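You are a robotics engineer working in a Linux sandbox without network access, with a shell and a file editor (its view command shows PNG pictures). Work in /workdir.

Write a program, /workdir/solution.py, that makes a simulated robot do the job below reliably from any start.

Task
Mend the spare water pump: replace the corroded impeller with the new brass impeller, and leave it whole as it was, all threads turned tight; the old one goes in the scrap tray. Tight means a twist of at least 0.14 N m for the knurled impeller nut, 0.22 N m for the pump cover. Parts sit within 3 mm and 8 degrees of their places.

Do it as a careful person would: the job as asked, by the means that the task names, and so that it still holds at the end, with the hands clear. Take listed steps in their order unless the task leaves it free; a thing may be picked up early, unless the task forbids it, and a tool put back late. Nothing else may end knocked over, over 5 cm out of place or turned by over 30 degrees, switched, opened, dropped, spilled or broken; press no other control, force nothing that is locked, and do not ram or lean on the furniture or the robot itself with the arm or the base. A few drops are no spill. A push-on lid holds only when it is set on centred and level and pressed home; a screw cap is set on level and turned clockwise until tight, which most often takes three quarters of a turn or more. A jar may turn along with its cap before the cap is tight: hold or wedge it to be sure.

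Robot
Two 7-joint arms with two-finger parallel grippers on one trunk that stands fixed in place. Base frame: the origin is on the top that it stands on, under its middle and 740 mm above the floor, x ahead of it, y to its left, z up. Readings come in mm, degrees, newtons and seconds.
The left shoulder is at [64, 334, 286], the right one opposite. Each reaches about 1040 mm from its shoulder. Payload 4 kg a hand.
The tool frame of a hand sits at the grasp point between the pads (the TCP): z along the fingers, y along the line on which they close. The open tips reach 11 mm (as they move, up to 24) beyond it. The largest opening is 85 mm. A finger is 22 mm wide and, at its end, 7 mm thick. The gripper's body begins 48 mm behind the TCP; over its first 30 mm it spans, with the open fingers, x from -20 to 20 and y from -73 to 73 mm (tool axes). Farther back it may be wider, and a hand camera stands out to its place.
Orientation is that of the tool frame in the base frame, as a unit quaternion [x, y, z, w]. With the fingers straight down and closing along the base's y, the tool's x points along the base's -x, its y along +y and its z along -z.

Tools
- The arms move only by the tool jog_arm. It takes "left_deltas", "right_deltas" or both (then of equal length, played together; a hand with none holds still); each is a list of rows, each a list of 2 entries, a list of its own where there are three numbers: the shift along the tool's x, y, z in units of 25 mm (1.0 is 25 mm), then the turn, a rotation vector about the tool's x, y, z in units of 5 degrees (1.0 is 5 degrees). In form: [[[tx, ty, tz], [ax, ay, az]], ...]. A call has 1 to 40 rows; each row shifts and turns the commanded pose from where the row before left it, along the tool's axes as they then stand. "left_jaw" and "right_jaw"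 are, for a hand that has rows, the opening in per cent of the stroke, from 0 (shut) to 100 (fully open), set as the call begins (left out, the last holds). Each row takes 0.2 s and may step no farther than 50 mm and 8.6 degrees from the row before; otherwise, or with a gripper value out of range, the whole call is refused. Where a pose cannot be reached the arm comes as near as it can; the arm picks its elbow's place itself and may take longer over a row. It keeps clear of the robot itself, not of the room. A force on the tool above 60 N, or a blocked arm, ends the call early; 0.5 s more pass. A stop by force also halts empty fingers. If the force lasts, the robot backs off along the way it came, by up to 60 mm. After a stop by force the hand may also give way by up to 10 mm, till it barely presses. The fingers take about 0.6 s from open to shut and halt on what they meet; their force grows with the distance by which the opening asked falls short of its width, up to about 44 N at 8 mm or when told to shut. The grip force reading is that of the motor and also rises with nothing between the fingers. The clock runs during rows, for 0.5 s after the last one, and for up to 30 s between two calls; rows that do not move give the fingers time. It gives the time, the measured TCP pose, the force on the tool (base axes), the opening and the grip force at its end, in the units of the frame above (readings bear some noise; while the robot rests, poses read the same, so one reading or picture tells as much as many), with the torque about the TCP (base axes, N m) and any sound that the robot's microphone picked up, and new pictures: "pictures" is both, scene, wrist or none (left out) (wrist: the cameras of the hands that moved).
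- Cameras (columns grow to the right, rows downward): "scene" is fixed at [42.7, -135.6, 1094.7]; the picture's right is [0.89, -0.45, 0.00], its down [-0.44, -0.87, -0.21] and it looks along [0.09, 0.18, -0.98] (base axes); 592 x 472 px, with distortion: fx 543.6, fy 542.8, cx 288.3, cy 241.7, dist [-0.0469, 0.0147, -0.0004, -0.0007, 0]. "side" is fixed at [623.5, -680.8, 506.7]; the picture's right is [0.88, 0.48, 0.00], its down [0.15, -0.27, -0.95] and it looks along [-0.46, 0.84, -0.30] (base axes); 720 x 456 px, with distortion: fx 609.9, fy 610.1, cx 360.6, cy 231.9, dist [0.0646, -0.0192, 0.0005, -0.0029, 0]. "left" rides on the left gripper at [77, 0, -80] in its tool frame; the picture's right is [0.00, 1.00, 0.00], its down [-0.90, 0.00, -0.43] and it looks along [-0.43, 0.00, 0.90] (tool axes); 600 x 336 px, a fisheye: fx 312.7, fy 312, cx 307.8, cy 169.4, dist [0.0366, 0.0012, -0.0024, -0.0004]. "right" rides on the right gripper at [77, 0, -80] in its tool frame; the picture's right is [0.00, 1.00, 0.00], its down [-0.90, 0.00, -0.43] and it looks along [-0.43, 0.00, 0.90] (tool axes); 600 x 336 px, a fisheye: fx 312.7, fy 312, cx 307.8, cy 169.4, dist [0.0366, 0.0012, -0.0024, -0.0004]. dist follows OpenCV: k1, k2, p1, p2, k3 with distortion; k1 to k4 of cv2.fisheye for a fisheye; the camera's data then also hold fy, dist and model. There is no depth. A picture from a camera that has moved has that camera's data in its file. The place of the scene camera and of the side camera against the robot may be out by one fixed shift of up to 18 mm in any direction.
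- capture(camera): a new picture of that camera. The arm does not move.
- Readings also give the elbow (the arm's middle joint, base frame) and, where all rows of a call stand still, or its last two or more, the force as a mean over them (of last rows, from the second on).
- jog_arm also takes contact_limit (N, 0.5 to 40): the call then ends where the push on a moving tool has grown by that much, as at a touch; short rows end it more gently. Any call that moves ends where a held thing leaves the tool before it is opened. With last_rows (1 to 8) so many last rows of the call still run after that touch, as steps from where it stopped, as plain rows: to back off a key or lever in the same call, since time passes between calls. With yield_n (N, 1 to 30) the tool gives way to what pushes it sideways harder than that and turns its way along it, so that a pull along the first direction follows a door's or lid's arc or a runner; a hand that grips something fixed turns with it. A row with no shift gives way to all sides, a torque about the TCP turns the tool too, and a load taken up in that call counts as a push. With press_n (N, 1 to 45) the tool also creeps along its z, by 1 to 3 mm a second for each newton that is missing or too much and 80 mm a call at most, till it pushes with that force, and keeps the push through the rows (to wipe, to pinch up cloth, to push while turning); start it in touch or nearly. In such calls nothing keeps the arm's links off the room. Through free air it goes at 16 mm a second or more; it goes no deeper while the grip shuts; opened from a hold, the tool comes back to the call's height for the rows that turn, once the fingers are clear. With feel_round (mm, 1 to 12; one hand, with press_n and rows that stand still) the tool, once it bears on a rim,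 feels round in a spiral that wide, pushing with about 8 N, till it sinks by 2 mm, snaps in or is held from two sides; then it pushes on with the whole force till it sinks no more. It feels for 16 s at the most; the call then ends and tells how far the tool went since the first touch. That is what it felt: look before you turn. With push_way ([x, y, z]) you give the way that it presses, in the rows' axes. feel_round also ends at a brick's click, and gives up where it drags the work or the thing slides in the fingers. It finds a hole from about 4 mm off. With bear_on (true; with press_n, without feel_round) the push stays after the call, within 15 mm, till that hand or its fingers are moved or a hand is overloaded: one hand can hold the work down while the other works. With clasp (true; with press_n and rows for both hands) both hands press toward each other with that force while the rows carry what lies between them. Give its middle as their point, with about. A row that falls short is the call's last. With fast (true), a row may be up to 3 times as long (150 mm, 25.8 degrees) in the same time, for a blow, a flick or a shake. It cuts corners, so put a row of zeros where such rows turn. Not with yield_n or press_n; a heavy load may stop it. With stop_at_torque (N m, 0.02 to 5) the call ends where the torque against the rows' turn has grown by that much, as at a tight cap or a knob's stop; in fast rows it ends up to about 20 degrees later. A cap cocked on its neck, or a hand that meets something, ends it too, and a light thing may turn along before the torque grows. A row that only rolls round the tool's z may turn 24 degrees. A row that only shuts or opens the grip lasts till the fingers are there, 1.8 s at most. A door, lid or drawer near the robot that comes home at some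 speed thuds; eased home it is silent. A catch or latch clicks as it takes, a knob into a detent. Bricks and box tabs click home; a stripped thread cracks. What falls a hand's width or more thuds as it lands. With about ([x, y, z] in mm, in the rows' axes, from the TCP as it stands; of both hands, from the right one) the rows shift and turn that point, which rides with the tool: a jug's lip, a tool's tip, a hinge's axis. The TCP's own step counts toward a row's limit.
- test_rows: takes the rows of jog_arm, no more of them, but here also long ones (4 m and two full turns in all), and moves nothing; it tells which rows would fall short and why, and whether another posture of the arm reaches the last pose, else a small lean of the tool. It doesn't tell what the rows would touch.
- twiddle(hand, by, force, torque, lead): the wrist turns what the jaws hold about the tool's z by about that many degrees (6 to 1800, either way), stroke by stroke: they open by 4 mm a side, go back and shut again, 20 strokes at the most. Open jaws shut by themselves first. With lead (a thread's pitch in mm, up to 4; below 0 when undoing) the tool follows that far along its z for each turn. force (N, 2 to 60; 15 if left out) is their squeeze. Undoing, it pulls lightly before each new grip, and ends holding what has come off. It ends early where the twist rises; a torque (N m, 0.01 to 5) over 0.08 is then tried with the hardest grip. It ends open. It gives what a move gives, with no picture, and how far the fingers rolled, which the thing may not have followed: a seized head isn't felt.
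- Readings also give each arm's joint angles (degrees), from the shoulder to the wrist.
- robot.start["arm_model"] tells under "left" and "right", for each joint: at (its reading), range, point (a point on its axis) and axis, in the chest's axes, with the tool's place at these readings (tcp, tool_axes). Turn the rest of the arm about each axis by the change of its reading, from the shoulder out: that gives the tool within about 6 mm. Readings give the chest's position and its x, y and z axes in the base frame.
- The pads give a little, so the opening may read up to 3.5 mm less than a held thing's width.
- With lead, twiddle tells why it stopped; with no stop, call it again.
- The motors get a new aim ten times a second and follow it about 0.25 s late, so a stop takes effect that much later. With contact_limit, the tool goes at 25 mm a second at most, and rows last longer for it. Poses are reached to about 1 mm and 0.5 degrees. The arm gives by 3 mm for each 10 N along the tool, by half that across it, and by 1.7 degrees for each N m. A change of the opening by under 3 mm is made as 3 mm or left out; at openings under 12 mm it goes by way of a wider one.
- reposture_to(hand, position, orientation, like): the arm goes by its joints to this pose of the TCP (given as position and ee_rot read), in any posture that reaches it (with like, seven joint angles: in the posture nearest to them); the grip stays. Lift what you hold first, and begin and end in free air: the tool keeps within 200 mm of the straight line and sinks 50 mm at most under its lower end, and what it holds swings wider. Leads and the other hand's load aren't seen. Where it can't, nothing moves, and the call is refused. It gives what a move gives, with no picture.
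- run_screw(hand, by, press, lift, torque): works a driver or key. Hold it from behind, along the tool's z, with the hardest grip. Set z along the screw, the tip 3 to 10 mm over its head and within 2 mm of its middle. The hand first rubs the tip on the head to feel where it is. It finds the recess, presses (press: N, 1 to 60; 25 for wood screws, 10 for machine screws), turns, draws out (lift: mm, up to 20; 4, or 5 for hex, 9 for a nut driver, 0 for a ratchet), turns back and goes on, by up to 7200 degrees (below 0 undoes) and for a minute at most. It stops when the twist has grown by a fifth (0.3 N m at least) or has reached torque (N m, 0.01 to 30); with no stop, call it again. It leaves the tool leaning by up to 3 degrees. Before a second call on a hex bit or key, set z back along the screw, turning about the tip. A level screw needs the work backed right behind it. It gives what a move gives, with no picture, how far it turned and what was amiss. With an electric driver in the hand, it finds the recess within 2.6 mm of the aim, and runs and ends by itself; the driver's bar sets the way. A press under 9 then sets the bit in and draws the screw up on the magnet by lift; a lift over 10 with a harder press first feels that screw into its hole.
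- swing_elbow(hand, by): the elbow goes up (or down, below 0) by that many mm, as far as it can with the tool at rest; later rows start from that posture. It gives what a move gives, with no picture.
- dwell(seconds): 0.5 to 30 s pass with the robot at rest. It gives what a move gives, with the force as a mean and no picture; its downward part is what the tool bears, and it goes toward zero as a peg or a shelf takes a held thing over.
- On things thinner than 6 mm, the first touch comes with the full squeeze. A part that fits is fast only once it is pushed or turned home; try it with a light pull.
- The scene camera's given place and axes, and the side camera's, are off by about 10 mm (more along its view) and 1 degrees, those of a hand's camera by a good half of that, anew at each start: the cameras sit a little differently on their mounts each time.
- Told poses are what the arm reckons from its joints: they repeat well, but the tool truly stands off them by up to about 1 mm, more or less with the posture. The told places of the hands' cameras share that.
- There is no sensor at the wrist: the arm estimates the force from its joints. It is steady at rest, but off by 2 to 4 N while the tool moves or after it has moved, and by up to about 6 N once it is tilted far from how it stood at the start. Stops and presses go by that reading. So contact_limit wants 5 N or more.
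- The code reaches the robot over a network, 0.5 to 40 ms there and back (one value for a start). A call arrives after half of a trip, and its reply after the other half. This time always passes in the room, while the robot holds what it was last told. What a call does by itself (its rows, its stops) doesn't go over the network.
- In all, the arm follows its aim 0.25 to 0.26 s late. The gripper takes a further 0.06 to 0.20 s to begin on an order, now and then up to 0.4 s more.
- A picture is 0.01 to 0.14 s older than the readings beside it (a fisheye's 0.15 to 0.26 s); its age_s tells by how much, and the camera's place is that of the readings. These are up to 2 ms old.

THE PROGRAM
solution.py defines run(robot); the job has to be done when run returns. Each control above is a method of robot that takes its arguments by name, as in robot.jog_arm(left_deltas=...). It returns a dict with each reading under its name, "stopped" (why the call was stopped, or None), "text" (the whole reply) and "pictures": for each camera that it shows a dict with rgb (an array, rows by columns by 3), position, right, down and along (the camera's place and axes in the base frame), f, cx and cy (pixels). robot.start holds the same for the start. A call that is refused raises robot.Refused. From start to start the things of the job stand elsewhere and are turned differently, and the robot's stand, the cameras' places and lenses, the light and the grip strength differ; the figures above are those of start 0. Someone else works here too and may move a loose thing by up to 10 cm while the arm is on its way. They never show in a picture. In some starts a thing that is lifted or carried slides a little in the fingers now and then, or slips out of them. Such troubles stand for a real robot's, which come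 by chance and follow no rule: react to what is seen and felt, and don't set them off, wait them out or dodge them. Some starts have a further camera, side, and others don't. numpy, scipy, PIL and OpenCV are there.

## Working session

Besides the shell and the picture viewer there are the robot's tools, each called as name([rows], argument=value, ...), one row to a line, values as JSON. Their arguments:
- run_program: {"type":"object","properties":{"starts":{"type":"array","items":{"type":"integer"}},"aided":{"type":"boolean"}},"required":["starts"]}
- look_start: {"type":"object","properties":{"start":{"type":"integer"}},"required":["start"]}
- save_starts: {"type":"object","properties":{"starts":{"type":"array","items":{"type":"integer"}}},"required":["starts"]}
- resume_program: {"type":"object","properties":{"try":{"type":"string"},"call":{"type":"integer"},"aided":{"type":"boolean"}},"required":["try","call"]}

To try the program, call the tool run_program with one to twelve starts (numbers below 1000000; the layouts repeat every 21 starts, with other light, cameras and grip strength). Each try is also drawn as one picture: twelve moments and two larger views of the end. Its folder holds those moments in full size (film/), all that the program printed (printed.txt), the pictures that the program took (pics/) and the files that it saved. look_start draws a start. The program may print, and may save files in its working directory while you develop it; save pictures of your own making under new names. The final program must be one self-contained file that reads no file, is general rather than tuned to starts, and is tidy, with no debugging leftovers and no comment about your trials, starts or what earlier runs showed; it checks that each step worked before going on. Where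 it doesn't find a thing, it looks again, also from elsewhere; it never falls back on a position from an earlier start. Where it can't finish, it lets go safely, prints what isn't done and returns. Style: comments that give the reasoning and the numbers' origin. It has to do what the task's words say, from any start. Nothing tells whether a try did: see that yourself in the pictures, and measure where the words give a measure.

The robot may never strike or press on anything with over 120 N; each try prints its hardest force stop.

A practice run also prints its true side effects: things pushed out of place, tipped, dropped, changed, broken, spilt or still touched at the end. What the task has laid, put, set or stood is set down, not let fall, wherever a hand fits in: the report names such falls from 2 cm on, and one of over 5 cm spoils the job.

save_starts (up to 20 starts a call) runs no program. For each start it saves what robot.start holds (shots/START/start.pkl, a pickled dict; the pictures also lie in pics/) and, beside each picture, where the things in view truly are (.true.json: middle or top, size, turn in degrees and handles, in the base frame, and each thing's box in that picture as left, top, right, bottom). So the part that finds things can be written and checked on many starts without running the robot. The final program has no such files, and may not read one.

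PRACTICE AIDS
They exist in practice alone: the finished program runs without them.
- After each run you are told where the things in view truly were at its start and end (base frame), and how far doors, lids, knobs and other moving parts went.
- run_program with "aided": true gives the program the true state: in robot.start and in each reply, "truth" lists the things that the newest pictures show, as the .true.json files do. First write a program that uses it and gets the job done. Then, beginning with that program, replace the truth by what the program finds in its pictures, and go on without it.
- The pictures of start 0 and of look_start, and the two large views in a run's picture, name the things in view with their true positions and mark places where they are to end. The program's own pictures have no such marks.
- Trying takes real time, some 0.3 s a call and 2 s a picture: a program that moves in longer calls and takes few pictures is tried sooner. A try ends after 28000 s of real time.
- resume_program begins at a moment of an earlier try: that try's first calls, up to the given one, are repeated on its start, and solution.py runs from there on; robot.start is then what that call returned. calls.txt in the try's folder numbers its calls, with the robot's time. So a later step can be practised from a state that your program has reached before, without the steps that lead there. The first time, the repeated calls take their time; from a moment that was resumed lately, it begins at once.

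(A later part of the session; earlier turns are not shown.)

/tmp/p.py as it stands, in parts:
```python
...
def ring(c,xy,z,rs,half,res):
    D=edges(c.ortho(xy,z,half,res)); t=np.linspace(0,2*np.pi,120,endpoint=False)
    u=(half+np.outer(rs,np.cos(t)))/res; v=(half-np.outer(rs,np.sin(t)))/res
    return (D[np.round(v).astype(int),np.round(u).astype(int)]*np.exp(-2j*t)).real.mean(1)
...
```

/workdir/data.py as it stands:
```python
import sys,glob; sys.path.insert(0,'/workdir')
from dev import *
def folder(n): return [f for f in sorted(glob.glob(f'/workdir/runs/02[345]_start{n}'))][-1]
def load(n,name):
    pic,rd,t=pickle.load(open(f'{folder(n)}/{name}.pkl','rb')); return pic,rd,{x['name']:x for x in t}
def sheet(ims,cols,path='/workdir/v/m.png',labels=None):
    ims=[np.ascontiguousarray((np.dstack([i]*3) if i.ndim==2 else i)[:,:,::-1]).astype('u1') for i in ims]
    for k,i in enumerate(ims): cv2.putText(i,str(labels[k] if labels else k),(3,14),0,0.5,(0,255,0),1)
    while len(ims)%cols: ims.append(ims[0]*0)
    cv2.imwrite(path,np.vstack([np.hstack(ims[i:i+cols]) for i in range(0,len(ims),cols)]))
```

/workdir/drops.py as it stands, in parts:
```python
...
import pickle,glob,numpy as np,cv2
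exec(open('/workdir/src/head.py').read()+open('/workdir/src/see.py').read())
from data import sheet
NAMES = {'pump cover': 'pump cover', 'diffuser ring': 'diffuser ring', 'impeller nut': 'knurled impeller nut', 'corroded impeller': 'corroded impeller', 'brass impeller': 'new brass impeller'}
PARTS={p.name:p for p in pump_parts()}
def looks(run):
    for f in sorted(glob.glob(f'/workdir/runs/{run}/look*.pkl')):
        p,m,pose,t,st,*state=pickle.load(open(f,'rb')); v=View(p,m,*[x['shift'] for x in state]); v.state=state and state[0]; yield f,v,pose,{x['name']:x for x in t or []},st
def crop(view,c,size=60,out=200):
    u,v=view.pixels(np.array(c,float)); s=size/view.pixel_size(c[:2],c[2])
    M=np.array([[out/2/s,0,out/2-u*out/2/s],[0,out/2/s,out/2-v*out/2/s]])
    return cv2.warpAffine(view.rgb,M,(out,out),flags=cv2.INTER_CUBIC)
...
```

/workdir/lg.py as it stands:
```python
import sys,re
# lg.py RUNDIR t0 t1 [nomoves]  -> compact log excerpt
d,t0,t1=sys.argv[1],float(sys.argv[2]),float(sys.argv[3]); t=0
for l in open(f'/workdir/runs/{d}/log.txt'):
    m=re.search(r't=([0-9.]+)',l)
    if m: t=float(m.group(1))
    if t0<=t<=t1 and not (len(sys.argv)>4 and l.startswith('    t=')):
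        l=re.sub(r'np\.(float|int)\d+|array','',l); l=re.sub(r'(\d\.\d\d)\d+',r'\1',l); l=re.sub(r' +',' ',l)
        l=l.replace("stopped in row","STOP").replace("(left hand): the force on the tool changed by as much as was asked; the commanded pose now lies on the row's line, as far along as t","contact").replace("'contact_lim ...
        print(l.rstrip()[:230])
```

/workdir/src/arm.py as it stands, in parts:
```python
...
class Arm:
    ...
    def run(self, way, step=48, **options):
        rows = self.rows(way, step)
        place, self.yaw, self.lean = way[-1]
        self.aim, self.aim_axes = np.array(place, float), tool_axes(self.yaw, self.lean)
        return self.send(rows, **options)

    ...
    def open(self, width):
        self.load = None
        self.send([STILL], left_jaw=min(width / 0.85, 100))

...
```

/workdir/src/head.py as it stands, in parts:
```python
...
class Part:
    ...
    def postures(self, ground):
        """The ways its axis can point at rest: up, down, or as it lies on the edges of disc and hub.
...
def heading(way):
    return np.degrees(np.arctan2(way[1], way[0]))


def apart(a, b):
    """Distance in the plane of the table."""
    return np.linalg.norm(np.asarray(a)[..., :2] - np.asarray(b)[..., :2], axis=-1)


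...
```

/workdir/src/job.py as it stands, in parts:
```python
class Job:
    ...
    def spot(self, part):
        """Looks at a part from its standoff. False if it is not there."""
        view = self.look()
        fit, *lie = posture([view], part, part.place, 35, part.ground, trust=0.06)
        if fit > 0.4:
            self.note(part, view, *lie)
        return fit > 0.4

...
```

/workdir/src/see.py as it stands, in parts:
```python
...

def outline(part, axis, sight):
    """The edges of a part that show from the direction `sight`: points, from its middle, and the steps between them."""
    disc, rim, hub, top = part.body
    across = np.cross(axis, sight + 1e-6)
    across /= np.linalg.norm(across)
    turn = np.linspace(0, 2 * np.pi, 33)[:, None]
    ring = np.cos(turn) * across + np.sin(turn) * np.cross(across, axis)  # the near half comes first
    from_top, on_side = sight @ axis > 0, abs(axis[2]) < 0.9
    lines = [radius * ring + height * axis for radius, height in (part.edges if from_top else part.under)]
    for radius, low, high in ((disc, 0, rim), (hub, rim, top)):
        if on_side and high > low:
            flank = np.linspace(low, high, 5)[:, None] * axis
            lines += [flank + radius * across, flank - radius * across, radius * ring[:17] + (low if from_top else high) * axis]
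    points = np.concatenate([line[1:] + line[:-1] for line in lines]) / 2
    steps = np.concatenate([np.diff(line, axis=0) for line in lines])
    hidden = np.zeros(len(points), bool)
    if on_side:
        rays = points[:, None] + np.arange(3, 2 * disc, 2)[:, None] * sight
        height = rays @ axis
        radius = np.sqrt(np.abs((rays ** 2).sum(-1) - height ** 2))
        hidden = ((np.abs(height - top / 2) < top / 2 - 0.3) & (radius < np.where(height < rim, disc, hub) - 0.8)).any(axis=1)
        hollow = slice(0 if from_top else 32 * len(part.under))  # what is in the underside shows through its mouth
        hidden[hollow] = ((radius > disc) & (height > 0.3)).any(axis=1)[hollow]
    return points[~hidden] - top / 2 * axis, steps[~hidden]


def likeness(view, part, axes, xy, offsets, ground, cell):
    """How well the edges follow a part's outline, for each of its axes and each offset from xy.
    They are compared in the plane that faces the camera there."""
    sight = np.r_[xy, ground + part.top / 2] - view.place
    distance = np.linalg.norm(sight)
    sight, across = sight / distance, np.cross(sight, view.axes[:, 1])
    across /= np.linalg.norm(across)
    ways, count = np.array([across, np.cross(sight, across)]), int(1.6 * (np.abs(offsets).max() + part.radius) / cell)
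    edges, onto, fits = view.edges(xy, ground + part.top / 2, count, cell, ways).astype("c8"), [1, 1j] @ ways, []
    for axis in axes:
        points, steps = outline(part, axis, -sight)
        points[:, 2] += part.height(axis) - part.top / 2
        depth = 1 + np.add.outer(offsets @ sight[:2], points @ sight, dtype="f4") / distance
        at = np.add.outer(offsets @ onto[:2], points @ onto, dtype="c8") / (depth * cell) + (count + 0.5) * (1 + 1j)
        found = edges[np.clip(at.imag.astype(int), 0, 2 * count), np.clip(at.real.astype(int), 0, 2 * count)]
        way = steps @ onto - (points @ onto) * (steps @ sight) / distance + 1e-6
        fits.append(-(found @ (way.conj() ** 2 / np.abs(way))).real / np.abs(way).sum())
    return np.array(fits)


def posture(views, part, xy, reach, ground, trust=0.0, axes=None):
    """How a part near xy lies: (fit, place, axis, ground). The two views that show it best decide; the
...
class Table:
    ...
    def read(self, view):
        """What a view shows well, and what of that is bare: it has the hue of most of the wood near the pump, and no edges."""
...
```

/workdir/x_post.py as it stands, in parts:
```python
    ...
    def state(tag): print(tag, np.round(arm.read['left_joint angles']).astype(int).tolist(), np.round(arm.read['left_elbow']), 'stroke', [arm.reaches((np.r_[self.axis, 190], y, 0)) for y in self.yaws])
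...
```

```bash
cd /workdir; python3 lg.py 039_start216 0 130 x | cut -c1-170 | grep -v LOOK | head -14; python3 lg.py 039_start216 455 900 x | cut -c1-170 | grep -v "FIT\|None tests\|LOOK\|find_tray\|TRAY" | head -50; python3 lg.py 039_start216 990 1400 x | cut -c1-170 | grep -v "FIT\|None tests" | grep -v "^ LOOK" | head -30
```

```text
> find_pump t=15
>> sight_pump t=19
 AXIS False None [0.0, 0.0, 0.0, 0.0, 0.0, 0.0] None (([ 20., -200., 169.]), 0.0, 0)
>> sight_pump t=57
 AXIS False None [0.0, 0.0, 0.0, 0.0, 0.0, 0.0] None (([ 20., -200., 169.]), 0.0, 0)
>> sight_pump t=91
 AXIS True [ 20.6 -198. ] [7.97, -3.65, 2.19, 0.2, 0.7, 0.18] ((-15.0), (75.0)) (([ 20., -200., 169.]), 0.0, 0)
 ROUTE [ 208.9 -177.5] slant 0 (0, 22.3, 4, (([ 208.9, -177.5, 90.5]), (21.78), 0)) tests {'ok': 1}
 !! scrap Slip('the corroded impeller slipped from the fingers')
> recover:corroded impeller t=460
>> find_part:corroded impeller t=462
>>> search_head:corroded impeller t=529
 = search_head [(0.46, ([ -15.2, -205.7]), ([-0.9, -0.1, 0.5]), 144)]
 PART None [ 205. -151.1] g4 tilt 0 yaw 23 False true (([ 204., -157., 25.]), 108.0, 23) cpu 43.6
 PART None [ 205. -151.1] g4 tilt 0 yaw 23 False true (([ 204., -157., 25.]), 108.0, 23) cpu 43.6
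> scrap:corroded impeller t=535
>> pick:corroded impeller t=552
 ROUTE [ 205. -151.1] slant 0 (0, 22.3, 4, (([ 205. , -151.1, 90.5]), (68.28), 0)) tests {'ok': 1}
>>> spot:corroded impeller t=556
 PART True [ 201.5 -151.1] g4 tilt 128 yaw -114 False true (([ 204., -157., 25.]), 108.0, 23) WRONG cpu 0.2
 ROUTE [ 201.5 -151.1] slant 108 (-108, 52, 4, (([ 195.4, -165. , 87.5]), (66.31), -20)) tests {'ok': 1}
>>> spot:corroded impeller t=564
 PART True [ 199.1 -155.8] g4 tilt 128 yaw -108 False true (([ 204., -157., 25.]), 108.0, 23) WRONG cpu 0.2
 !! pick Slip('the fingers missed the corroded impeller')
 !! scrap Slip('the fingers missed the corroded impeller')
> recover:corroded impeller t=574
>> find_part:corroded impeller t=576
>>> search_head:corroded impeller t=639
 = search_head [(0.38, ([ 28.3, -190.5]), ([-0.2, 0.4, -0.9]), 136), (0.39, ([ -8.5, -215.3]), ([-0.9, -0.1, 0.5]), 152)]
 PART None [ 206.1 -153.9] g4 tilt 0 yaw 40 False true (([ 206., -159., 24.]), 110.0, 22) cpu 37.4
 PART None [ 206.1 -153.9] g4 tilt 0 yaw 40 False true (([ 206., -159., 24.]), 110.0, 22) cpu 37.4
> scrap:corroded impeller t=646
>> pick:corroded impeller t=663
 ROUTE [ 206.1 -153.9] slant 0 (0, 22.3, 4, (([ 206.1, -153.9, 90.5]), (39.68), 0)) tests {'ok': 1}
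>>> spot:corroded impeller t=680
 PART True [ 208.4 -155. ] g4 tilt 128 yaw -111 False true (([ 206., -159., 24.]), 110.0, 22) WRONG cpu 0.2
 ROUTE [ 208.4 -155. ] slant 108 (-108, 52, 4, (([ 203.1, -169.2, 87.5]), (69.31), -20)) tests {'ok': 1}
>>> spot:corroded impeller t=700
 PART True [ 201.3 -156.2] g4 tilt 128 yaw -117 False true (([ 206., -159., 24.]), 110.0, 22) WRONG cpu 0.2
 !! pick Slip('the fingers missed the corroded impeller')
 !! scrap Slip('the fingers missed the corroded impeller')
> recover:corroded impeller t=710
>> find_part:corroded impeller t=712
>>> search_head:corroded impeller t=776
 = search_head [(0.42, ([ -16.4, -211.6]), ([-0.9, -0.1, 0.5]), 140)]
 PART None [ 210. -154.] g4 tilt 0 yaw 31 False true (([ 207., -159., 24.]), 110.0, 22) cpu 36.2
 PART None [ 210. -154.] g4 tilt 0 yaw 31 False true (([ 207., -159., 24.]), 110.0, 22) cpu 36.2
> scrap:corroded impeller t=784
>> pick:corroded impeller t=801
 ROUTE [ 210. -154.] slant 0 (0, 22.3, 4, (([ 210. , -154. , 90.5]), (30.72), 0)) tests {'ok': 1}
>>> spot:corroded impeller t=818
 PART True [ 210. -157.6] g4 tilt 128 yaw -117 False true (([ 207., -159., 24.]), 110.0, 22) WRONG cpu 0.2
 ROUTE [ 210. -157.6] slant 108 (-108, 52, 4, (([ 203.2, -171.1, 87.5]), (63.31), -20)) tests {'ok': 1}
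>>> spot:corroded impeller t=838
 PART True [ 204.1 -158.7] g4 tilt 128 yaw -114 False true (([ 207., -159., 24.]), 110.0, 22) WRONG cpu 0.2
 !! pick Slip('the fingers missed the corroded impeller')
 !! scrap Slip('the fingers missed the corroded impeller')
>> seat:brass impeller t=990
 !! seat Slip('(dropped brass impeller)')
 !! refit Slip('(dropped brass impeller)')
> recover:brass impeller t=996
>> find_part:brass impeller t=998
>>> search_head:brass impeller t=1068
 = search_head [(0.40, ([ 28.5, -193.7]), ([0.3, 0. , 1. ]), 140), (0.37, ([ 23.6, -188.1]), ([-0.1, 0.3, 1. ]), 148)]
 PART None [ 142. -161.2] g0 tilt 0 yaw 13 False true (([ 135., -161., 25.]), -46.0, 37) cpu 45.7
 PART None [ 142. -161.2] g0 tilt 0 yaw 13 False true (([ 135., -161., 25.]), -46.0, 37) cpu 45.7
> refit:brass impeller t=1074
>> pick:brass impeller t=1074
>>> find_part:brass impeller t=1074
>>>> search_head:brass impeller t=1155
 = search_head [(0.49, ([ 32.9, -200.9]), ([ 0.2, -0.4, 0.9]), 140), (0.43, ([ 38. , -201.1]), ([ 0.5, 0. , -0.9]), 128)]
 PART None [ 135.3 -158. ] g0 tilt 128 yaw 162 False true (([ 135., -161., 25.]), -46.0, 37) WRONG cpu 37.3
 ROUTE [ 135.3 -158. ] slant 128 (-128, 52, 4, (([ 142. , -160.3, 87.4]), (-18.47), 0)) tests {'ok': 1}
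>>> spot:brass impeller t=1184
 PART True [ 114. -182.8] g0 tilt 128 yaw 0 False true (([ 135., -161., 25.]), -46.0, 37) WRONG cpu 0.1
 ROUTE [ 114. -182.8] slant -108 (108, 52, 4, (([ 129.1, -182.8, 83.5]), (0.0), 20)) tests {'ok': 1}
>>> spot:brass impeller t=1199
 PART True [ 119.9 -155.7] g0 tilt 128 yaw 0 False true (([ 135., -161., 25.]), -46.0, 37) WRONG cpu 0.1
 ROUTE [ 119.9 -155.7] slant -90 (90, 52, 4, (([ 152.8, -155.7, 73.6]), (0.0), 38)) tests {'ok': 1}
>>> spot:brass impeller t=1219
 PART False [ 119.9 -155.7] g0 tilt 128 yaw 0 False true (([ 135., -161., 25.]), -46.0, 37) cpu 0.1
>>> find_part:brass impeller t=1222
>>>> search_head:brass impeller t=1287
 = search_head [(0.38, ([ 27.1, -190.5]), ([ 0.4, -0.3, 0.9]), 148)]
 PART None [-133.6 -16.6] g0 tilt 128 yaw 180 False true (([ 135., -161., 25.]), -46.0, 37) WRONG cpu 37.2
 ROUTE [-133.6 -16.6] slant -158 (-160, 52, 4, (([-133.8, -38.8, 77.9]), (-270.47), -20)) tests {'ok': 1, 'body': 9}
>>> spot:brass impeller t=1324
```

```bash
cd /workdir; for s in 213 214 217 220 221; do echo "== $s"; grep -h "PART\|!! [a-z_]* [ST]\|search_head \[\|^>.*fish" runs/039_start$s/log.txt | sed -E 's/np\.(float|int)[0-9]+|array//g; s/([0-9]\.[0-9][0-9])[0-9]+/\1/g; s/ +/ /g' | grep -v "PART True.*[0-9]) cpu\|!! refit\|!! scrap\|!! put_as\|!! pick" | uniq | cut -c1-150 | head -24; done
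```

```text
== 213
 !! seat Slip('(dropped brass impeller)')
 PART None [ 120.5 -181.7] g0 tilt 0 yaw 31 False true (([ 120., -181., 12.]), 12.0, 0) cpu 10.4
 PART None [ 120.5 -181.7] g0 tilt 0 yaw 31 False true (([ 120., -181., 12.]), 12.0, 0) cpu 10.5
 !! lay_aside Slip('(dropped brass impeller)')
 PART None [ 120.2 -181. ] g0 tilt 0 yaw 29 False true (([ 120., -181., 12.]), 9.0, 0) cpu 10.6
 PART None [ 163.2 -279.3] g0 tilt 0 yaw -16 False true (([ 163., -280., 12.]), 53.0, 0) cpu 9.1
 !! seat Slip('(dropped pump cover)')
 PART None [ -81.5 -181.8] g0 tilt 180 yaw -60 False true (([ -81., -181., 30.]), 77.0, 178) cpu 6.1
 PART None [ 209.2 -179. ] g4 tilt 0 yaw 24 False true (([ 211., -178., 16.]), 1.0, 0) cpu 6.4
== 214
 PART None [ 67.2 -194.1] g0.0 tilt 0 yaw 23 True true (([ 20., -200., 140.]), 0.0, 0) cpu 0.0
 !! seat Slip('(dropped brass impeller)')
 = search_head [(0.42, ([ 25.9, -188.3]), ([-0.2, 0.1, 1. ]), 156), (0.43, ([ 39.9, -198.7]), ([ 0.5, 0. , -0.9]), 136)]
 PART None [-133.5 -17.4] g0 tilt 128 yaw -180 False true (([299., -45., 16.]), 127.0, 129) WRONG cpu 44.8
 PART None [-133.5 -17.4] g0 tilt 128 yaw -180 False true (([299., -45., 16.]), 127.0, 129) WRONG cpu 44.9
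 PART False [-133.5 -17.4] g0 tilt 128 yaw -180 False true (([299., -45., 16.]), 127.0, 129) cpu 0.1
 = search_head [(0.49, ([ 34. , -202.3]), ([ 0.2, -0.2, 1. ]), 144), (0.51, ([ 30.8, -201.3]), ([ 0., 0., -1.]), 132)]
 PART None [-79.9 -55.2] g0 tilt 128 yaw -79 False true (([299., -45., 16.]), 127.0, 129) WRONG cpu 38.1
 PART False [-79.9 -55.2] g0 tilt 128 yaw -79 False true (([299., -45., 16.]), 127.0, 129) cpu 0.2
 = search_head [(0.40, ([ 31.6, -195.2]), ([0.2, 0.2, 1. ]), 148)]
 PART None [ 26.5 -141.5] g7 tilt 128 yaw 85 False true (([299., -45., 16.]), 127.0, 129) WRONG cpu 41.6
 = search_head [(0.43, ([ 25.9, -188.3]), ([-0.2, 0.1, 1. ]), 156), (0.43, ([ 39.9, -199.9]), ([ 0.5, 0. , -0.9]), 136)]
 PART None [-211.8 -101.9] g0 tilt 128 yaw 0 False true (([299., -45., 16.]), 127.0, 129) WRONG cpu 38.0
 PART False [-211.8 -101.9] g0 tilt 128 yaw 0 False true (([299., -45., 16.]), 127.0, 129) cpu 0.1
 = search_head [(0.39, ([ 25.9, -188.3]), ([-0.2, 0.1, 1. ]), 152), (0.49, ([ 32., -206.]), ([-0. , -0.5, -0.9]), 136), (0.52, ([ 30.4, -197.5]), ([ 0
 PART None [-128. -8.7] g0 tilt 128 yaw 161 False true (([299., -45., 16.]), 127.0, 129) WRONG cpu 33.1
 PART False [-128. -8.7] g0 tilt 128 yaw 161 False true (([299., -45., 16.]), 127.0, 129) cpu 0.1
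 = search_head [(0.43, ([ 25.9, -188.3]), ([-0.2, 0.1, 1. ]), 156), (0.44, ([ 38.7, -199.9]), ([ 0.5, 0. , -0.9]), 132), (0.42, ([ 36.7, -207.2]), ([-
 PART None [ 88.8 -72.7] g0 tilt 128 yaw -161 False true (([299., -45., 16.]), 127.0, 129) WRONG cpu 31.7
 PART False [ 88.8 -72.7] g0 tilt 128 yaw -161 False true (([299., -45., 16.]), 127.0, 129) cpu 0.1
 = search_head [(0.40, ([ 25.9, -188.3]), ([-0.2, 0.1, 1. ]), 156), (0.35, ([ 34. , -188.1]), ([0.3, 0. , 1. ]), 156)]
 PART None [299.3 -46.1] g0 tilt 128 yaw 152 False true (([299., -45., 16.]), 127.0, 129) cpu 38.6
 !! seat Slip('(dropped brass impeller)')
 PART None [359.3 -55.4] g0 tilt 0 yaw 26 False true (([360., -55., 12.]), -86.0, 0) cpu 20.0
== 217
 !! lay_aside Slip('(dropped diffuser ring)')
 PART None [246. 47.] g0 tilt 180 yaw 0 False true (([248., 50., 15.]), 3.0, 180) cpu 16.0
 PART None [134.8 58.2] g4 tilt 0 yaw -14 False true (([135., 59., 16.]), 145.0, 0) cpu 6.2
 !! seat Slip('(dropped brass impeller)')
 PART None [175.1 -69.2] g0 tilt 0 yaw 2 True true (([239., 95., 12.]), 68.0, 0) cpu 0.1
 !! take_out Slip('the fingers missed the brass impeller')
 PART None [ 150.1 -129.8] g0 tilt 0 yaw 2 True true (([239., 95., 12.]), 68.0, 0) cpu 0.1
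 !! take_out Slip('the fingers missed the brass impeller')
 PART None [163. -30.3] g7 tilt 0 yaw 65 False true (([239., 95., 12.]), 68.0, 0) WRONG cpu 17.6
 PART True [168.9 -25.6] g7 tilt 128 yaw 89 False true (([239., 95., 12.]), 68.0, 0) WRONG cpu 0.1
 PART True [162.9 -19.1] g7 tilt 0 yaw 62 False true (([239., 95., 12.]), 68.0, 0) WRONG cpu 0.2
 PART False [162.9 -19.1] g7 tilt 0 yaw 62 False true (([239., 95., 12.]), 68.0, 0) cpu 0.2
 PART None [163. -26.8] g0 tilt 0 yaw 62 False true (([239., 95., 12.]), 68.0, 0) WRONG cpu 12.8
 PART True [159.4 -32.7] g0 tilt 128 yaw 89 False true (([239., 95., 12.]), 68.0, 0) WRONG cpu 0.2
 PART True [158.3 -29.1] g0 tilt 128 yaw 95 False true (([239., 95., 12.]), 68.0, 0) WRONG cpu 0.1
 PART None [158.7 -26.2] g0 tilt 0 yaw 51 False true (([239., 95., 12.]), 68.0, 0) WRONG cpu 11.7
 PART None [158.7 -26.2] g0 tilt 0 yaw 51 False true (([239., 95., 12.]), 68.0, 0) WRONG cpu 11.8
 PART True [158.3 -25.9] g0 tilt 0 yaw 56 False true (([239., 95., 12.]), 68.0, 0) WRONG cpu 0.2
 PART True [280.2 -50.9] g0 tilt 0 yaw 11 False true (([239., 95., 12.]), 68.0, 0) WRONG cpu 0.1
 PART True [279.7 -51.4] g0 tilt 0 yaw 11 False true (([239., 95., 12.]), 68.0, 0) WRONG cpu 0.1
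 PART True [244.4 67.7] g0 tilt 180 yaw 0 False true (([248., 50., 15.]), 4.0, 180) WRONG cpu 0.1
 PART None [ 299.6 -232.8] g0 tilt 0 yaw -98 False true (([ 300., -233., 29.]), 179.0, 0) cpu 7.3
 PART None [131.1 60.5] g4 tilt 0 yaw -10 False true (([131., 61., 16.]), 147.0, 0) cpu 4.8
== 220
 PART None [136. -29.1] g0 tilt 180 yaw 23 False true (([137., -29., 12.]), 70.0, 180) cpu 6.3
 !! seat Slip('(dropped pump cover)')
 PART None [ 282.9 -273.1] g0 tilt 0 yaw -98 False true (([ 283., -274., 29.]), -176.0, 0) cpu 7.0
 !! seat Slip('(dropped pump cover)')
 = search_head [(0.36, ([ 155.9, -138.1]), ([0., 0., 1.]), 136), (0.41, ([ 137.1, -125.8]), ([0., 0., 1.]), 128), (0.36, ([ 140. , -123.3]), ([0., 0.,
 PART None [ 137.1 -125.8] g128 tilt 0 yaw -98 False true (([ 146., -252., -711.]), -49.0, 0) WRONG cpu 35.2
 PART None [ 137.1 -125.8] g128 tilt 0 yaw -98 False true (([ 146., -252., -711.]), -49.0, 0) WRONG cpu 35.4
>>> fish:pump cover t=774
 !! fish Slip('the fingers caught something else than the pump cover')
 = search_head [(0.37, ([ 158. , -140.2]), ([0., 0., 1.]), 128), (0.39, ([ 137.1, -125.8]), ([0., 0., 1.]), 132), (0.39, ([ 140. , -121.2]), ([-0.1, -
 PART None [ 98.8 -101. ] g14 tilt 126 yaw 162 False true (([ 146., -252., -711.]), -49.0, 0) WRONG cpu 35.8
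 PART None [ 98.8 -101. ] g14 tilt 126 yaw 162 False true (([ 146., -252., -711.]), -49.0, 0) WRONG cpu 36.0
 = search_head [(0.35, ([ 154.1, -115.7]), ([ 0.5, 0. , -0.9]), 128), (0.36, ([ 140., -119.]), ([ 0.7, -0.5, -0.5]), 136), (0.34, ([ 137.1, -123.6]), 
 PART None [ 107.4 -178.8] g14 tilt 180 yaw 162 False true (([ 146., -252., -711.]), -49.0, 0) WRONG cpu 33.8
 = search_head [(0.30, ([ 140. , -116.8]), ([ 0.7, -0.5, -0.5]), 132), (0.32, ([ 156.2, -141.7]), ([-0.2, -0.1, 1. ]), 136), (0.34, ([ 137.1, -123.6])
 PART None [159.4 -78.3] g0 tilt 126 yaw 63 False true (([ 146., -252., -711.]), -49.0, 0) WRONG cpu 35.5
 = search_head [(0.34, ([ 158.4, -120.1]), ([0., 0., 1.]), 128), (0.35, ([ 137.1, -123.6]), ([0., 0., 1.]), 128), (0.35, ([ 140. , -121.2]), ([-0.1, -
 !! find_part Trouble('the pump cover is nowhere to be seen')
== 221
 PART True [203.7 68.4] g0 tilt 128 yaw 3 False true (([289., 82., 12.]), 94.0, 0) WRONG cpu 0.1
 PART None [288.7 82.1] g0 tilt 0 yaw 27 False true (([289., 82., 12.]), 94.0, 0) cpu 6.5
 !! seat Slip('(dropped diffuser ring)')
 = search_head [(0.35, ([ 157.8, -155.2]), ([ 0.4, -0.9, 0.3]), 144), (0.46, ([ 159.4, -128.2]), ([0., 0., 1.]), 152)]
 PART None [ 159.4 -128.2] g152 tilt 0 yaw 0 False true (([ 753., 859., -715.]), 180.0, 120) WRONG cpu 42.6
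 PART None [ 159.4 -128.2] g152 tilt 0 yaw 0 False true (([ 753., 859., -715.]), 180.0, 120) WRONG cpu 42.7
>>> fish:diffuser ring t=713
 !! fish Slip('the fingers caught something else than the diffuser ring')
 = search_head [(0.47, ([ 157.8, -139.4]), ([ 0.2, -0.2, 1. ]), 136), (0.39, ([ 159.4, -129.8]), ([0., 0., 1.]), 136)]
 PART None [ 3.3 -37.1] g0 tilt 120 yaw -83 False true (([ 753., 859., -715.]), 180.0, 120) WRONG cpu 42.4
 PART None [ 3.3 -37.1] g0 tilt 120 yaw -83 False true (([ 753., 859., -715.]), 180.0, 120) WRONG cpu 42.5
 = search_head [(0.48, ([ 159.4, -125.1]), ([0.3, 0. , 1. ]), 148), (0.49, ([ 159.4, -120.3]), ([-0.9, -0.1, -0.5]), 136)]
 PART None [ 159.4 -125.1] g136 tilt 120 yaw -162 False true (([ 753., 859., -715.]), 180.0, 120) WRONG cpu 41.7
>>> fish:diffuser ring t=968
 !! fish Slip('the fingers caught something else than the diffuser ring')
 = search_head [(0.52, ([ 157.8, -131.4]), ([0., 0., 1.]), 144), (0.55, ([ 159.4, -125.1]), ([0., 0., 1.]), 132)]
 PART None [ 159.4 -125.1] g132 tilt 0 yaw -153 False true (([ 753., 859., -715.]), 180.0, 120) WRONG cpu 39.4
 PART None [ 159.4 -125.1] g132 tilt 0 yaw -153 False true (([ 753., 859., -715.]), 180.0, 120) WRONG cpu 39.5
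>>> fish:diffuser ring t=1102
 !! fish Slip('the fingers caught something else than the diffuser ring')
 = search_head [(0.62, ([ 156.2, -133. ]), ([0., 0., 1.]), 136), (0.51, ([ 161. , -128.2]), ([0., 0., 1.]), 132), (0.43, ([ 159.4, -125.1]), ([0., 0.,
 PART None [ 64.2 -69. ] g14 tilt 120 yaw -54 False true (([ 753., 859., -715.]), 180.0, 120) WRONG cpu 38.3
 = search_head [(0.54, ([ 151.5, -139.4]), ([0., 0., 1.]), 140), (0.47, ([ 161. , -129.8]), ([0.3, 0. , 1. ]), 140), (0.57, ([ 159.4, -125.1]), ([0., 
 PART None [-19.2 -9.8] g0 tilt 120 yaw -95 False true (([ 753., 859., -715.]), 180.0, 120) WRONG cpu 33.7
```

```bash
cd /workdir; cat > t15.py <<'E'
# every spot() look of some runs: rest-posture fit vs any-tilt fit vs fit in the earlier views
from drops import *
import time
from multiprocessing import Pool
cv2.setNumThreads(1)
def tilt(a): return np.degrees(np.arccos(np.clip(a[2],-1,1)))
def one(run):
    L=list(looks(run)); out=[]
    before=[v for f,v,pose,t,st in L if not st and v.state['axis'] is not None and v.state['parts']['pump cover']['in_pump']][:6]
    if not before: before=[v for f,v,pose,t,st in L if st and st[0] in('find_tray','find_impeller')]
    for f,v,pose,t,st in L:
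        if not(st and st[-1].startswith('spot')): continue
        name=st[-1].split(':')[1]; p=PARTS[name]; vars(p).update(v.state['parts'][name]); x=v.state['truth'].get(NAMES[name]); S=v.state
        near=apart(p.place,S['tray'])<77+p.radius or apart(p.place,S['axis'])<102+p.radius
        a=posture([v],p,p.place,35,p.ground,0.06)
        odd=x and (apart(x['centre'],a[1])>4 or abs(x['tilt']-tilt(a[2]))>10 and name!='impeller nut')
        if not(odd or near and int(f[-5])%3==0): continue
        t0=time.process_time(); b=posture([v],p,p.place,35,p.ground,0.06,axes=p.postures(200)); t1=time.process_time()-t0
        o=[posture(before,p,r[1],3,r[3],axes=[r[2]])[0] for r in (a,b)]
        out.append(f"{run[:3]}_{run[9:]} {f[-7:-4]} {name[:6]} {'ODD' if odd else '   '} {'near' if near else '    '} {'' if NAMES[name] in t else 'stale '}t{x['tilt']:3d} z{x['centre'][2]:.0f}| "+' | '.join(f"{r[0]:.2f} old{q:5.2f} e{apart(r[1],x['centre']):3.0f} t{tilt(r[2]):3.0f}" for r,q in zip((a,b),o)))
    return '\n'.join(out)
if __name__=='__main__':
    with Pool(2) as P:
        for s in P.imap(one,[d.split('/')[-1] for g in sys.argv[1:] for d in sorted(glob.glob('/workdir/runs/'+g))]):
            if s: print(s,flush=True)
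E
time python3 t15.py '039_start21[345678]' '039_start22[012]' '035_start108' > t15.out; grep ODD t15.out | awk '{k=$1 $3 $7 $8; if (c[k]++<3) print}' | head -70; echo; grep -v ODD t15.out | head -25
```

```text
039_213 048 pump c ODD      t124 z32| 0.43 old-0.12 e  7 t126 | 0.48 old-0.14 e  2 t120
039_214 040 brass  ODD      t129 z16| 0.38 old 0.18 e440 t128 | 0.52 old-0.00 e403 t105
039_214 050 brass  ODD      t129 z16| 0.17 old 0.05 e413 t128 | 0.35 old 0.09 e415 t105
039_214 069 brass  ODD      t129 z16| 0.09 old 0.05 e498 t128 | 0.17 old-0.28 e548 t 75
039_214 080 brass  ODD      t129 z16| 0.30 old 0.29 e417 t180 | 0.39 old 0.27 e429 t 15
039_214 090 brass  ODD      t129 z16| 0.23 old 0.23 e179 t128 | 0.37 old 0.37 e219 t 75
039_216 056 corrod ODD near t 23 z25| 0.49 old-0.22 e  6 t128 | 0.52 old-0.19 e  5 t 15
039_216 057 corrod ODD near t 23 z25| 0.59 old-0.21 e  4 t128 | 0.63 old-0.20 e  4 t135
039_216 068 corrod ODD near t 22 z24| 0.50 old-0.21 e  3 t128 | 0.58 old-0.17 e  6 t 15
039_216 069 corrod ODD near t 22 z24| 0.54 old-0.22 e  4 t128 | 0.61 old-0.19 e  4 t 15
039_216 080 corrod ODD near t 22 z24| 0.52 old-0.19 e  5 t128 | 0.60 old-0.19 e  2 t 15
039_216 116 brass  ODD near t 37 z25| 0.48 old 0.14 e 29 t128 | 0.63 old 0.13 e  4 t 30
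039_216 117 brass  ODD near t 37 z25| 0.48 old 0.04 e 16 t128 | 0.52 old 0.11 e 28 t135
039_216 118 brass  ODD near t 37 z25| 0.36 old 0.09 e 27 t128 | 0.61 old 0.11 e 11 t 30
039_216 129 brass  ODD      t 37 z25| 0.45 old 0.31 e303 t180 | 0.55 old 0.19 e310 t150
039_216 130 brass  ODD      t 37 z25| 0.52 old 0.31 e303 t180 | 0.55 old 0.41 e299 t165
039_216 149 brass  ODD      t 37 z25| 0.26 old 0.24 e349 t128 | 0.38 old-0.17 e366 t 90
039_216 160 brass  ODD      t 37 z25| 0.40 old-0.06 e326 t128 | 0.40 old 0.04 e298 t135
039_216 161 brass  ODD      t 37 z25| 0.36 old 0.46 e302 t  0 | 0.38 old 0.45 e304 t 15
039_216 171 brass  ODD      t 37 z25| 0.24 old 0.17 e406 t128 | 0.50 old-0.02 e431 t105
039_216 180 brass  ODD      t 37 z25| 0.38 old 0.43 e305 t  0 | 0.49 old 0.43 e301 t 15
039_216 228 brass  ODD      t 37 z25| 0.46 old 0.08 e335 t128 | 0.52 old-0.27 e376 t 75
039_216 229 brass  ODD      t 37 z25| 0.41 old 0.20 e357 t  0 | 0.41 old 0.20 e357 t  0
039_216 230 brass  ODD      t 37 z25| 0.24 old 0.28 e358 t128 | 0.39 old 0.38 e355 t120
039_217 041 brass  ODD near stale t  0 z12| 0.49 old 0.13 e144 t128 | 0.55 old 0.14 e146 t135
039_217 042 brass  ODD near stale t  0 z12| 0.55 old 0.09 e138 t  0 | 0.55 old 0.09 e138 t  0
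039_217 043 brass  ODD near stale t  0 z12| 0.38 old 0.08 e141 t128 | 0.43 old 0.10 e163 t135
039_217 053 brass  ODD      stale t  0 z12| 0.75 old 0.01 e152 t  0 | 0.75 old 0.01 e152 t  0
039_217 054 brass  ODD      stale t  0 z12| 0.77 old 0.02 e152 t  0 | 0.77 old 0.02 e152 t  0
039_217 056 diffus ODD      stale t180 z15| 0.47 old-0.18 e 18 t180 | 0.47 old-0.18 e 18 t180
039_217 057 diffus ODD      stale t180 z15| 0.54 old-0.18 e 18 t180 | 0.54 old-0.18 e 18 t180
039_217 058 diffus ODD      t120 z25| 0.91 old-0.25 e  5 t120 | 0.92 old-0.27 e  2 t120
039_218 052 corrod ODD near t129 z16| 0.20 old-0.11 e 17 t128 | 0.25 old 0.05 e 20 t150
039_221 027 brass  ODD near t  0 z12| 0.42 old 0.16 e 83 t128 | 0.53 old 0.24 e 81 t120
039_222 028 impell ODD      stale t  0 z7| 0.31 old-0.23 e 88 t 90 | 0.31 old-0.23 e 88 t 90
035_108 036 brass  ODD near t 27 z26| 0.54 old 0.05 e  7 t128 | 0.68 old-0.02 e  2 t 30
035_108 037 brass  ODD near t 27 z26| 0.61 old 0.15 e  5 t128 | 0.71 old-0.02 e  2 t 30
035_108 038 brass  ODD near t 27 z26| 0.55 old 0.10 e  7 t128 | 0.62 old-0.02 e  2 t 30
035_108 053 brass  ODD near t 24 z25| 0.44 old-0.19 e 10 t180 | 0.53 old-0.09 e  3 t 30
035_108 073 brass  ODD      t 24 z25| 0.23 old-0.18 e365 t128 | 0.35 old-0.16 e368 t 60
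035_108 084 brass  ODD      t 24 z25| 0.15 old-0.17 e371 t128 | 0.34 old-0.16 e400 t 90
035_108 104 brass  ODD      t 24 z25| 0.50 old 0.02 e330 t180 | 0.55 old 0.00 e336 t150
035_108 105 brass  ODD      t 24 z25| 0.45 old-0.07 e338 t128 | 0.47 old-0.15 e316 t105
035_108 106 brass  ODD      t 24 z25| 0.42 old-0.13 e337 t128 | 0.49 old-0.05 e336 t135
035_108 107 brass  ODD      t 24 z25| 0.45 old-0.14 e341 t128 | 0.52 old-0.23 e335 t150
035_108 108 brass  ODD      t 24 z25| 0.41 old-0.15 e337 t128 | 0.53 old-0.18 e336 t150
035_108 109 brass  ODD      t 24 z25| 0.44 old-0.30 e342 t128 | 0.51 old-0.14 e341 t135

039_213 026 corrod     near t  0 z16| 0.76 old-0.30 e  1 t  0 | 0.76 old-0.30 e  1 t  0
039_213 046 pump c     near t178 z30| 0.76 old 0.04 e  3 t180 | 0.76 old 0.04 e  3 t180
039_214 026 corrod     near t  0 z16| 0.84 old-0.29 e  1 t  0 | 0.84 old-0.29 e  1 t  0
039_216 093 corrod     near t  0 z16| 0.80 old-0.30 e  2 t  0 | 0.80 old-0.30 e  2 t  0
039_218 029 corrod     near t180 z12| 0.76 old-0.13 e  4 t180 | 0.76 old-0.13 e  4 t180
039_220 029 corrod     near t129 z20| 0.86 old-0.28 e  3 t128 | 0.80 old-0.25 e  0 t135
real	1m59.122s
user	3m54.167s
sys	0m1.573s
```

```bash
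cd /workdir; cat > t16.py <<'E'
from drops import *
ims=[];lab=[]
for run,name,ns,c in [('039_start216','corroded impeller',[48,49,50,56,57,68],None),('039_start216','brass impeller',[97,98,99,100,116,117],None),('039_start217','brass impeller',[39,40,41,42,43,46],(162,-27,22)),('035_start108','brass impeller',[27,28,29,36,37,53],None),('039_start215','corroded impeller',[27,28],None),('039_start217','brass impeller',[34,36],(150,-130,140))]:
    L={int(f[-7:-4]):(f,v,pose,t,st) for f,v,pose,t,st in looks(run)}
    for n in ns:
        f,v,pose,t,st=L[n]; x=c or v.state['truth'][NAMES[name]]['centre']
        ims.append(crop(v,x,60,200)); lab.append(f"{run[9:]}/{n} {st[-1][:5] if st else ''}")
sheet(ims,6,labels=lab)
E
python3 t16.py
```

```text
(no output)
```

View /workdir/v/m.png

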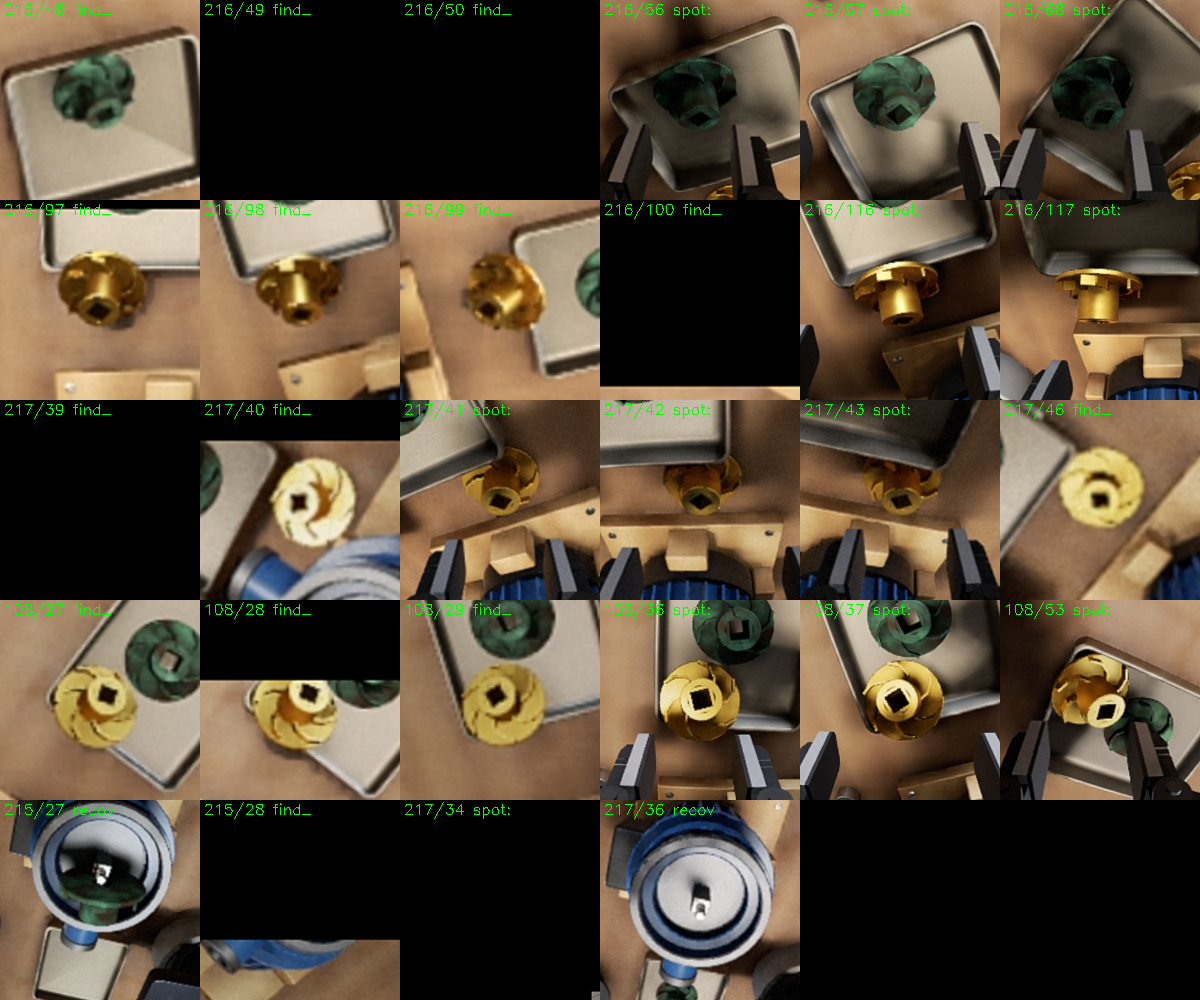

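```bash
cd /workdir; cat > t17.py <<'E'
# any-tilt multi-view fit on propped impellers, with variants of the outline
from drops import *
import time
from multiprocessing import Pool
cv2.setNumThreads(1)
src=open('/workdir/src/see.py').read()
def tilt(a): return np.degrees(np.arccos(np.clip(a[2],-1,1)))
CASES=[('039_start216','corroded impeller',range(45,53),[56,57],4),('039_start216','corroded impeller',range(58,65),[68,69],4),('039_start216','brass impeller',range(97,105),[116,117,118],0),('035_start108','brass impeller',range(27,33),[36,37,38],4),('035_start108','brass impeller',range(43,50),[53],4)]
def variant(k):
    s=src[src.index('def outline'):src.index('def likeness')]
    if k>=1: s=s.replace("abs(axis[2]) < 0.9","abs(axis[2]) < 0.99")
    if k>=2: s=s.replace("    for radius, low, high in","    if on_side and from_top: lines += [hub * ring[16:] + top * axis, hub * ring[:17] + top * axis]\n    for radius, low, high in")
    exec(s,globals())
def one(c):
    run,name,far,near,g=c; out=[]
    L={int(f[-7:-4]):(f,v,pose,t,st) for f,v,pose,t,st in looks(run)}
    far=[n for n in far if L[n][4] and L[n][4][-1].startswith('find_part')]
    x=L[near[0]][1].state['truth'][NAMES[name]]; p=PARTS[name]; xy=np.array(x['centre'][:2])+[3,-3]
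    for k in range(3):
        variant(k); row=f"{run[9:]} {name[:4]} t{x['tilt']} n{len(far)} v{k}:"
        for ns,reach in [(far,10)]+[([n],20) for n in near]:
            V=[L[n][1] for n in ns]; a=posture(V,p,xy,reach,g); b=posture(V,p,xy,reach,g,axes=p.postures(200))
            row+=f" | {a[0]:.2f} {b[0]:.2f} e{apart(b[1],x['centre']):2.0f} t{tilt(b[2]):3.0f} h{heading(b[2]):4.0f}"
        out.append(row)
    return '\n'.join(out)
if __name__=='__main__':
    with Pool(2) as P:
        for s in P.imap(one,CASES): print(s,flush=True)
E
time python3 t17.py
```

```text
216 corr t23 n7 v0: | 0.61 0.71 e 1 t 15 h-103 | 0.53 0.58 e 6 t165 h   0 | 0.65 0.68 e 2 t 15 h -51
216 corr t23 n7 v1: | 0.61 0.71 e 1 t 15 h-103 | 0.53 0.58 e 6 t165 h   0 | 0.65 0.68 e 2 t 15 h -51
216 corr t23 n7 v2: | 0.61 0.71 e 1 t 15 h-103 | 0.53 0.58 e 6 t165 h   0 | 0.65 0.68 e 2 t 15 h -51
216 corr t22 n6 v0: | 0.61 0.76 e 1 t 15 h-103 | 0.56 0.62 e 2 t 30 h -90 | 0.54 0.65 e 8 t 15 h  51
216 corr t22 n6 v1: | 0.61 0.76 e 1 t 15 h-103 | 0.56 0.62 e 2 t 30 h -90 | 0.54 0.65 e 8 t 15 h  51
216 corr t22 n6 v2: | 0.61 0.76 e 1 t 15 h-103 | 0.56 0.62 e 2 t 30 h -90 | 0.54 0.65 e 8 t 15 h  51
216 bras t37 n6 v0: | 0.51 0.62 e 1 t 30 h 180 | 0.44 0.71 e 3 t 30 h 180 | 0.62 0.65 e 5 t 30 h 180 | 0.41 0.67 e22 t 15 h-154
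216 bras t37 n6 v1: | 0.51 0.62 e 1 t 30 h 180 | 0.44 0.71 e 3 t 30 h 180 | 0.62 0.65 e 5 t 30 h 180 | 0.41 0.67 e22 t 15 h-154
216 bras t37 n6 v2: | 0.51 0.62 e 1 t 30 h 180 | 0.44 0.71 e 3 t 30 h 180 | 0.62 0.65 e 5 t 30 h 180 | 0.41 0.67 e22 t 15 h-154
108 bras t27 n6 v0: | 0.57 0.67 e 2 t 30 h   0 | 0.65 0.74 e 2 t 30 h   0 | 0.69 0.74 e 3 t 30 h   0 | 0.56 0.72 e 1 t 30 h   0
108 bras t27 n6 v1: | 0.57 0.67 e 2 t 30 h   0 | 0.65 0.74 e 2 t 30 h   0 | 0.69 0.74 e 3 t 30 h   0 | 0.56 0.72 e 1 t 30 h   0
108 bras t27 n6 v2: | 0.57 0.67 e 2 t 30 h   0 | 0.65 0.74 e 2 t 30 h   0 | 0.69 0.74 e 3 t 30 h   0 | 0.56 0.72 e 1 t 30 h   0
108 bras t24 n7 v0: | 0.62 0.76 e 1 t 30 h   0 | 0.48 0.65 e 2 t 30 h   0
108 bras t24 n7 v1: | 0.62 0.76 e 1 t 30 h   0 | 0.48 0.65 e 2 t 30 h   0
108 bras t24 n7 v2: | 0.62 0.76 e 1 t 30 h   0 | 0.48 0.65 e 2 t 30 h   0
real	0m45.939s
user	1m30.522s
sys	0m0.633s
```

```bash
cd /workdir; sed -i 's/exec(s,globals())/exec(s,sys.modules["drops"].__dict__)/; s/for k in range(3):/for k in (1,2):/' t17.py; time python3 t17.py
```

```text
216 corr t23 n7 v1: | 0.61 0.64 e 1 t 15 h-103 | 0.53 0.56 e15 t 60 h -86 | 0.65 0.64 e 3 t135 h-106
216 corr t23 n7 v2: | 0.61 0.61 e 6 t  0 h   0 | 0.53 0.55 e 4 t120 h-103 | 0.65 0.64 e 3 t135 h-106
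216 corr t22 n6 v1: | 0.61 0.69 e 1 t 15 h-103 | 0.56 0.62 e 2 t 30 h -90 | 0.54 0.62 e 8 t 15 h  51
216 corr t22 n6 v2: | 0.61 0.62 e 4 t 30 h -90 | 0.56 0.60 e 2 t 30 h -90 | 0.54 0.59 e 6 t 30 h-120
216 bras t37 n6 v1: | 0.51 0.62 e 1 t 30 h 180 | 0.44 0.71 e 3 t 30 h 180 | 0.62 0.65 e 5 t 30 h 180 | 0.41 0.55 e 7 t 30 h 180
216 bras t37 n6 v2: | 0.51 0.58 e10 t150 h -30 | 0.44 0.69 e 3 t 30 h 180 | 0.64 0.60 e 5 t 30 h 180 | 0.41 0.48 e12 t 30 h-150
108 bras t27 n6 v1: | 0.57 0.67 e 2 t 30 h   0 | 0.65 0.74 e 2 t 30 h   0 | 0.69 0.74 e 3 t 30 h   0 | 0.56 0.72 e 1 t 30 h   0
108 bras t27 n6 v2: | 0.57 0.63 e 1 t 30 h   0 | 0.65 0.66 e 1 t 30 h   0 | 0.69 0.71 e 1 t 30 h   0 | 0.56 0.74 e 1 t 30 h   0
108 bras t24 n7 v1: | 0.62 0.76 e 1 t 30 h   0 | 0.48 0.65 e 2 t 30 h   0
108 bras t24 n7 v2: | 0.62 0.70 e 1 t 30 h   0 | 0.48 0.68 e 2 t 30 h   0
real	0m32.817s
user	1m4.488s
sys	0m0.567s
```

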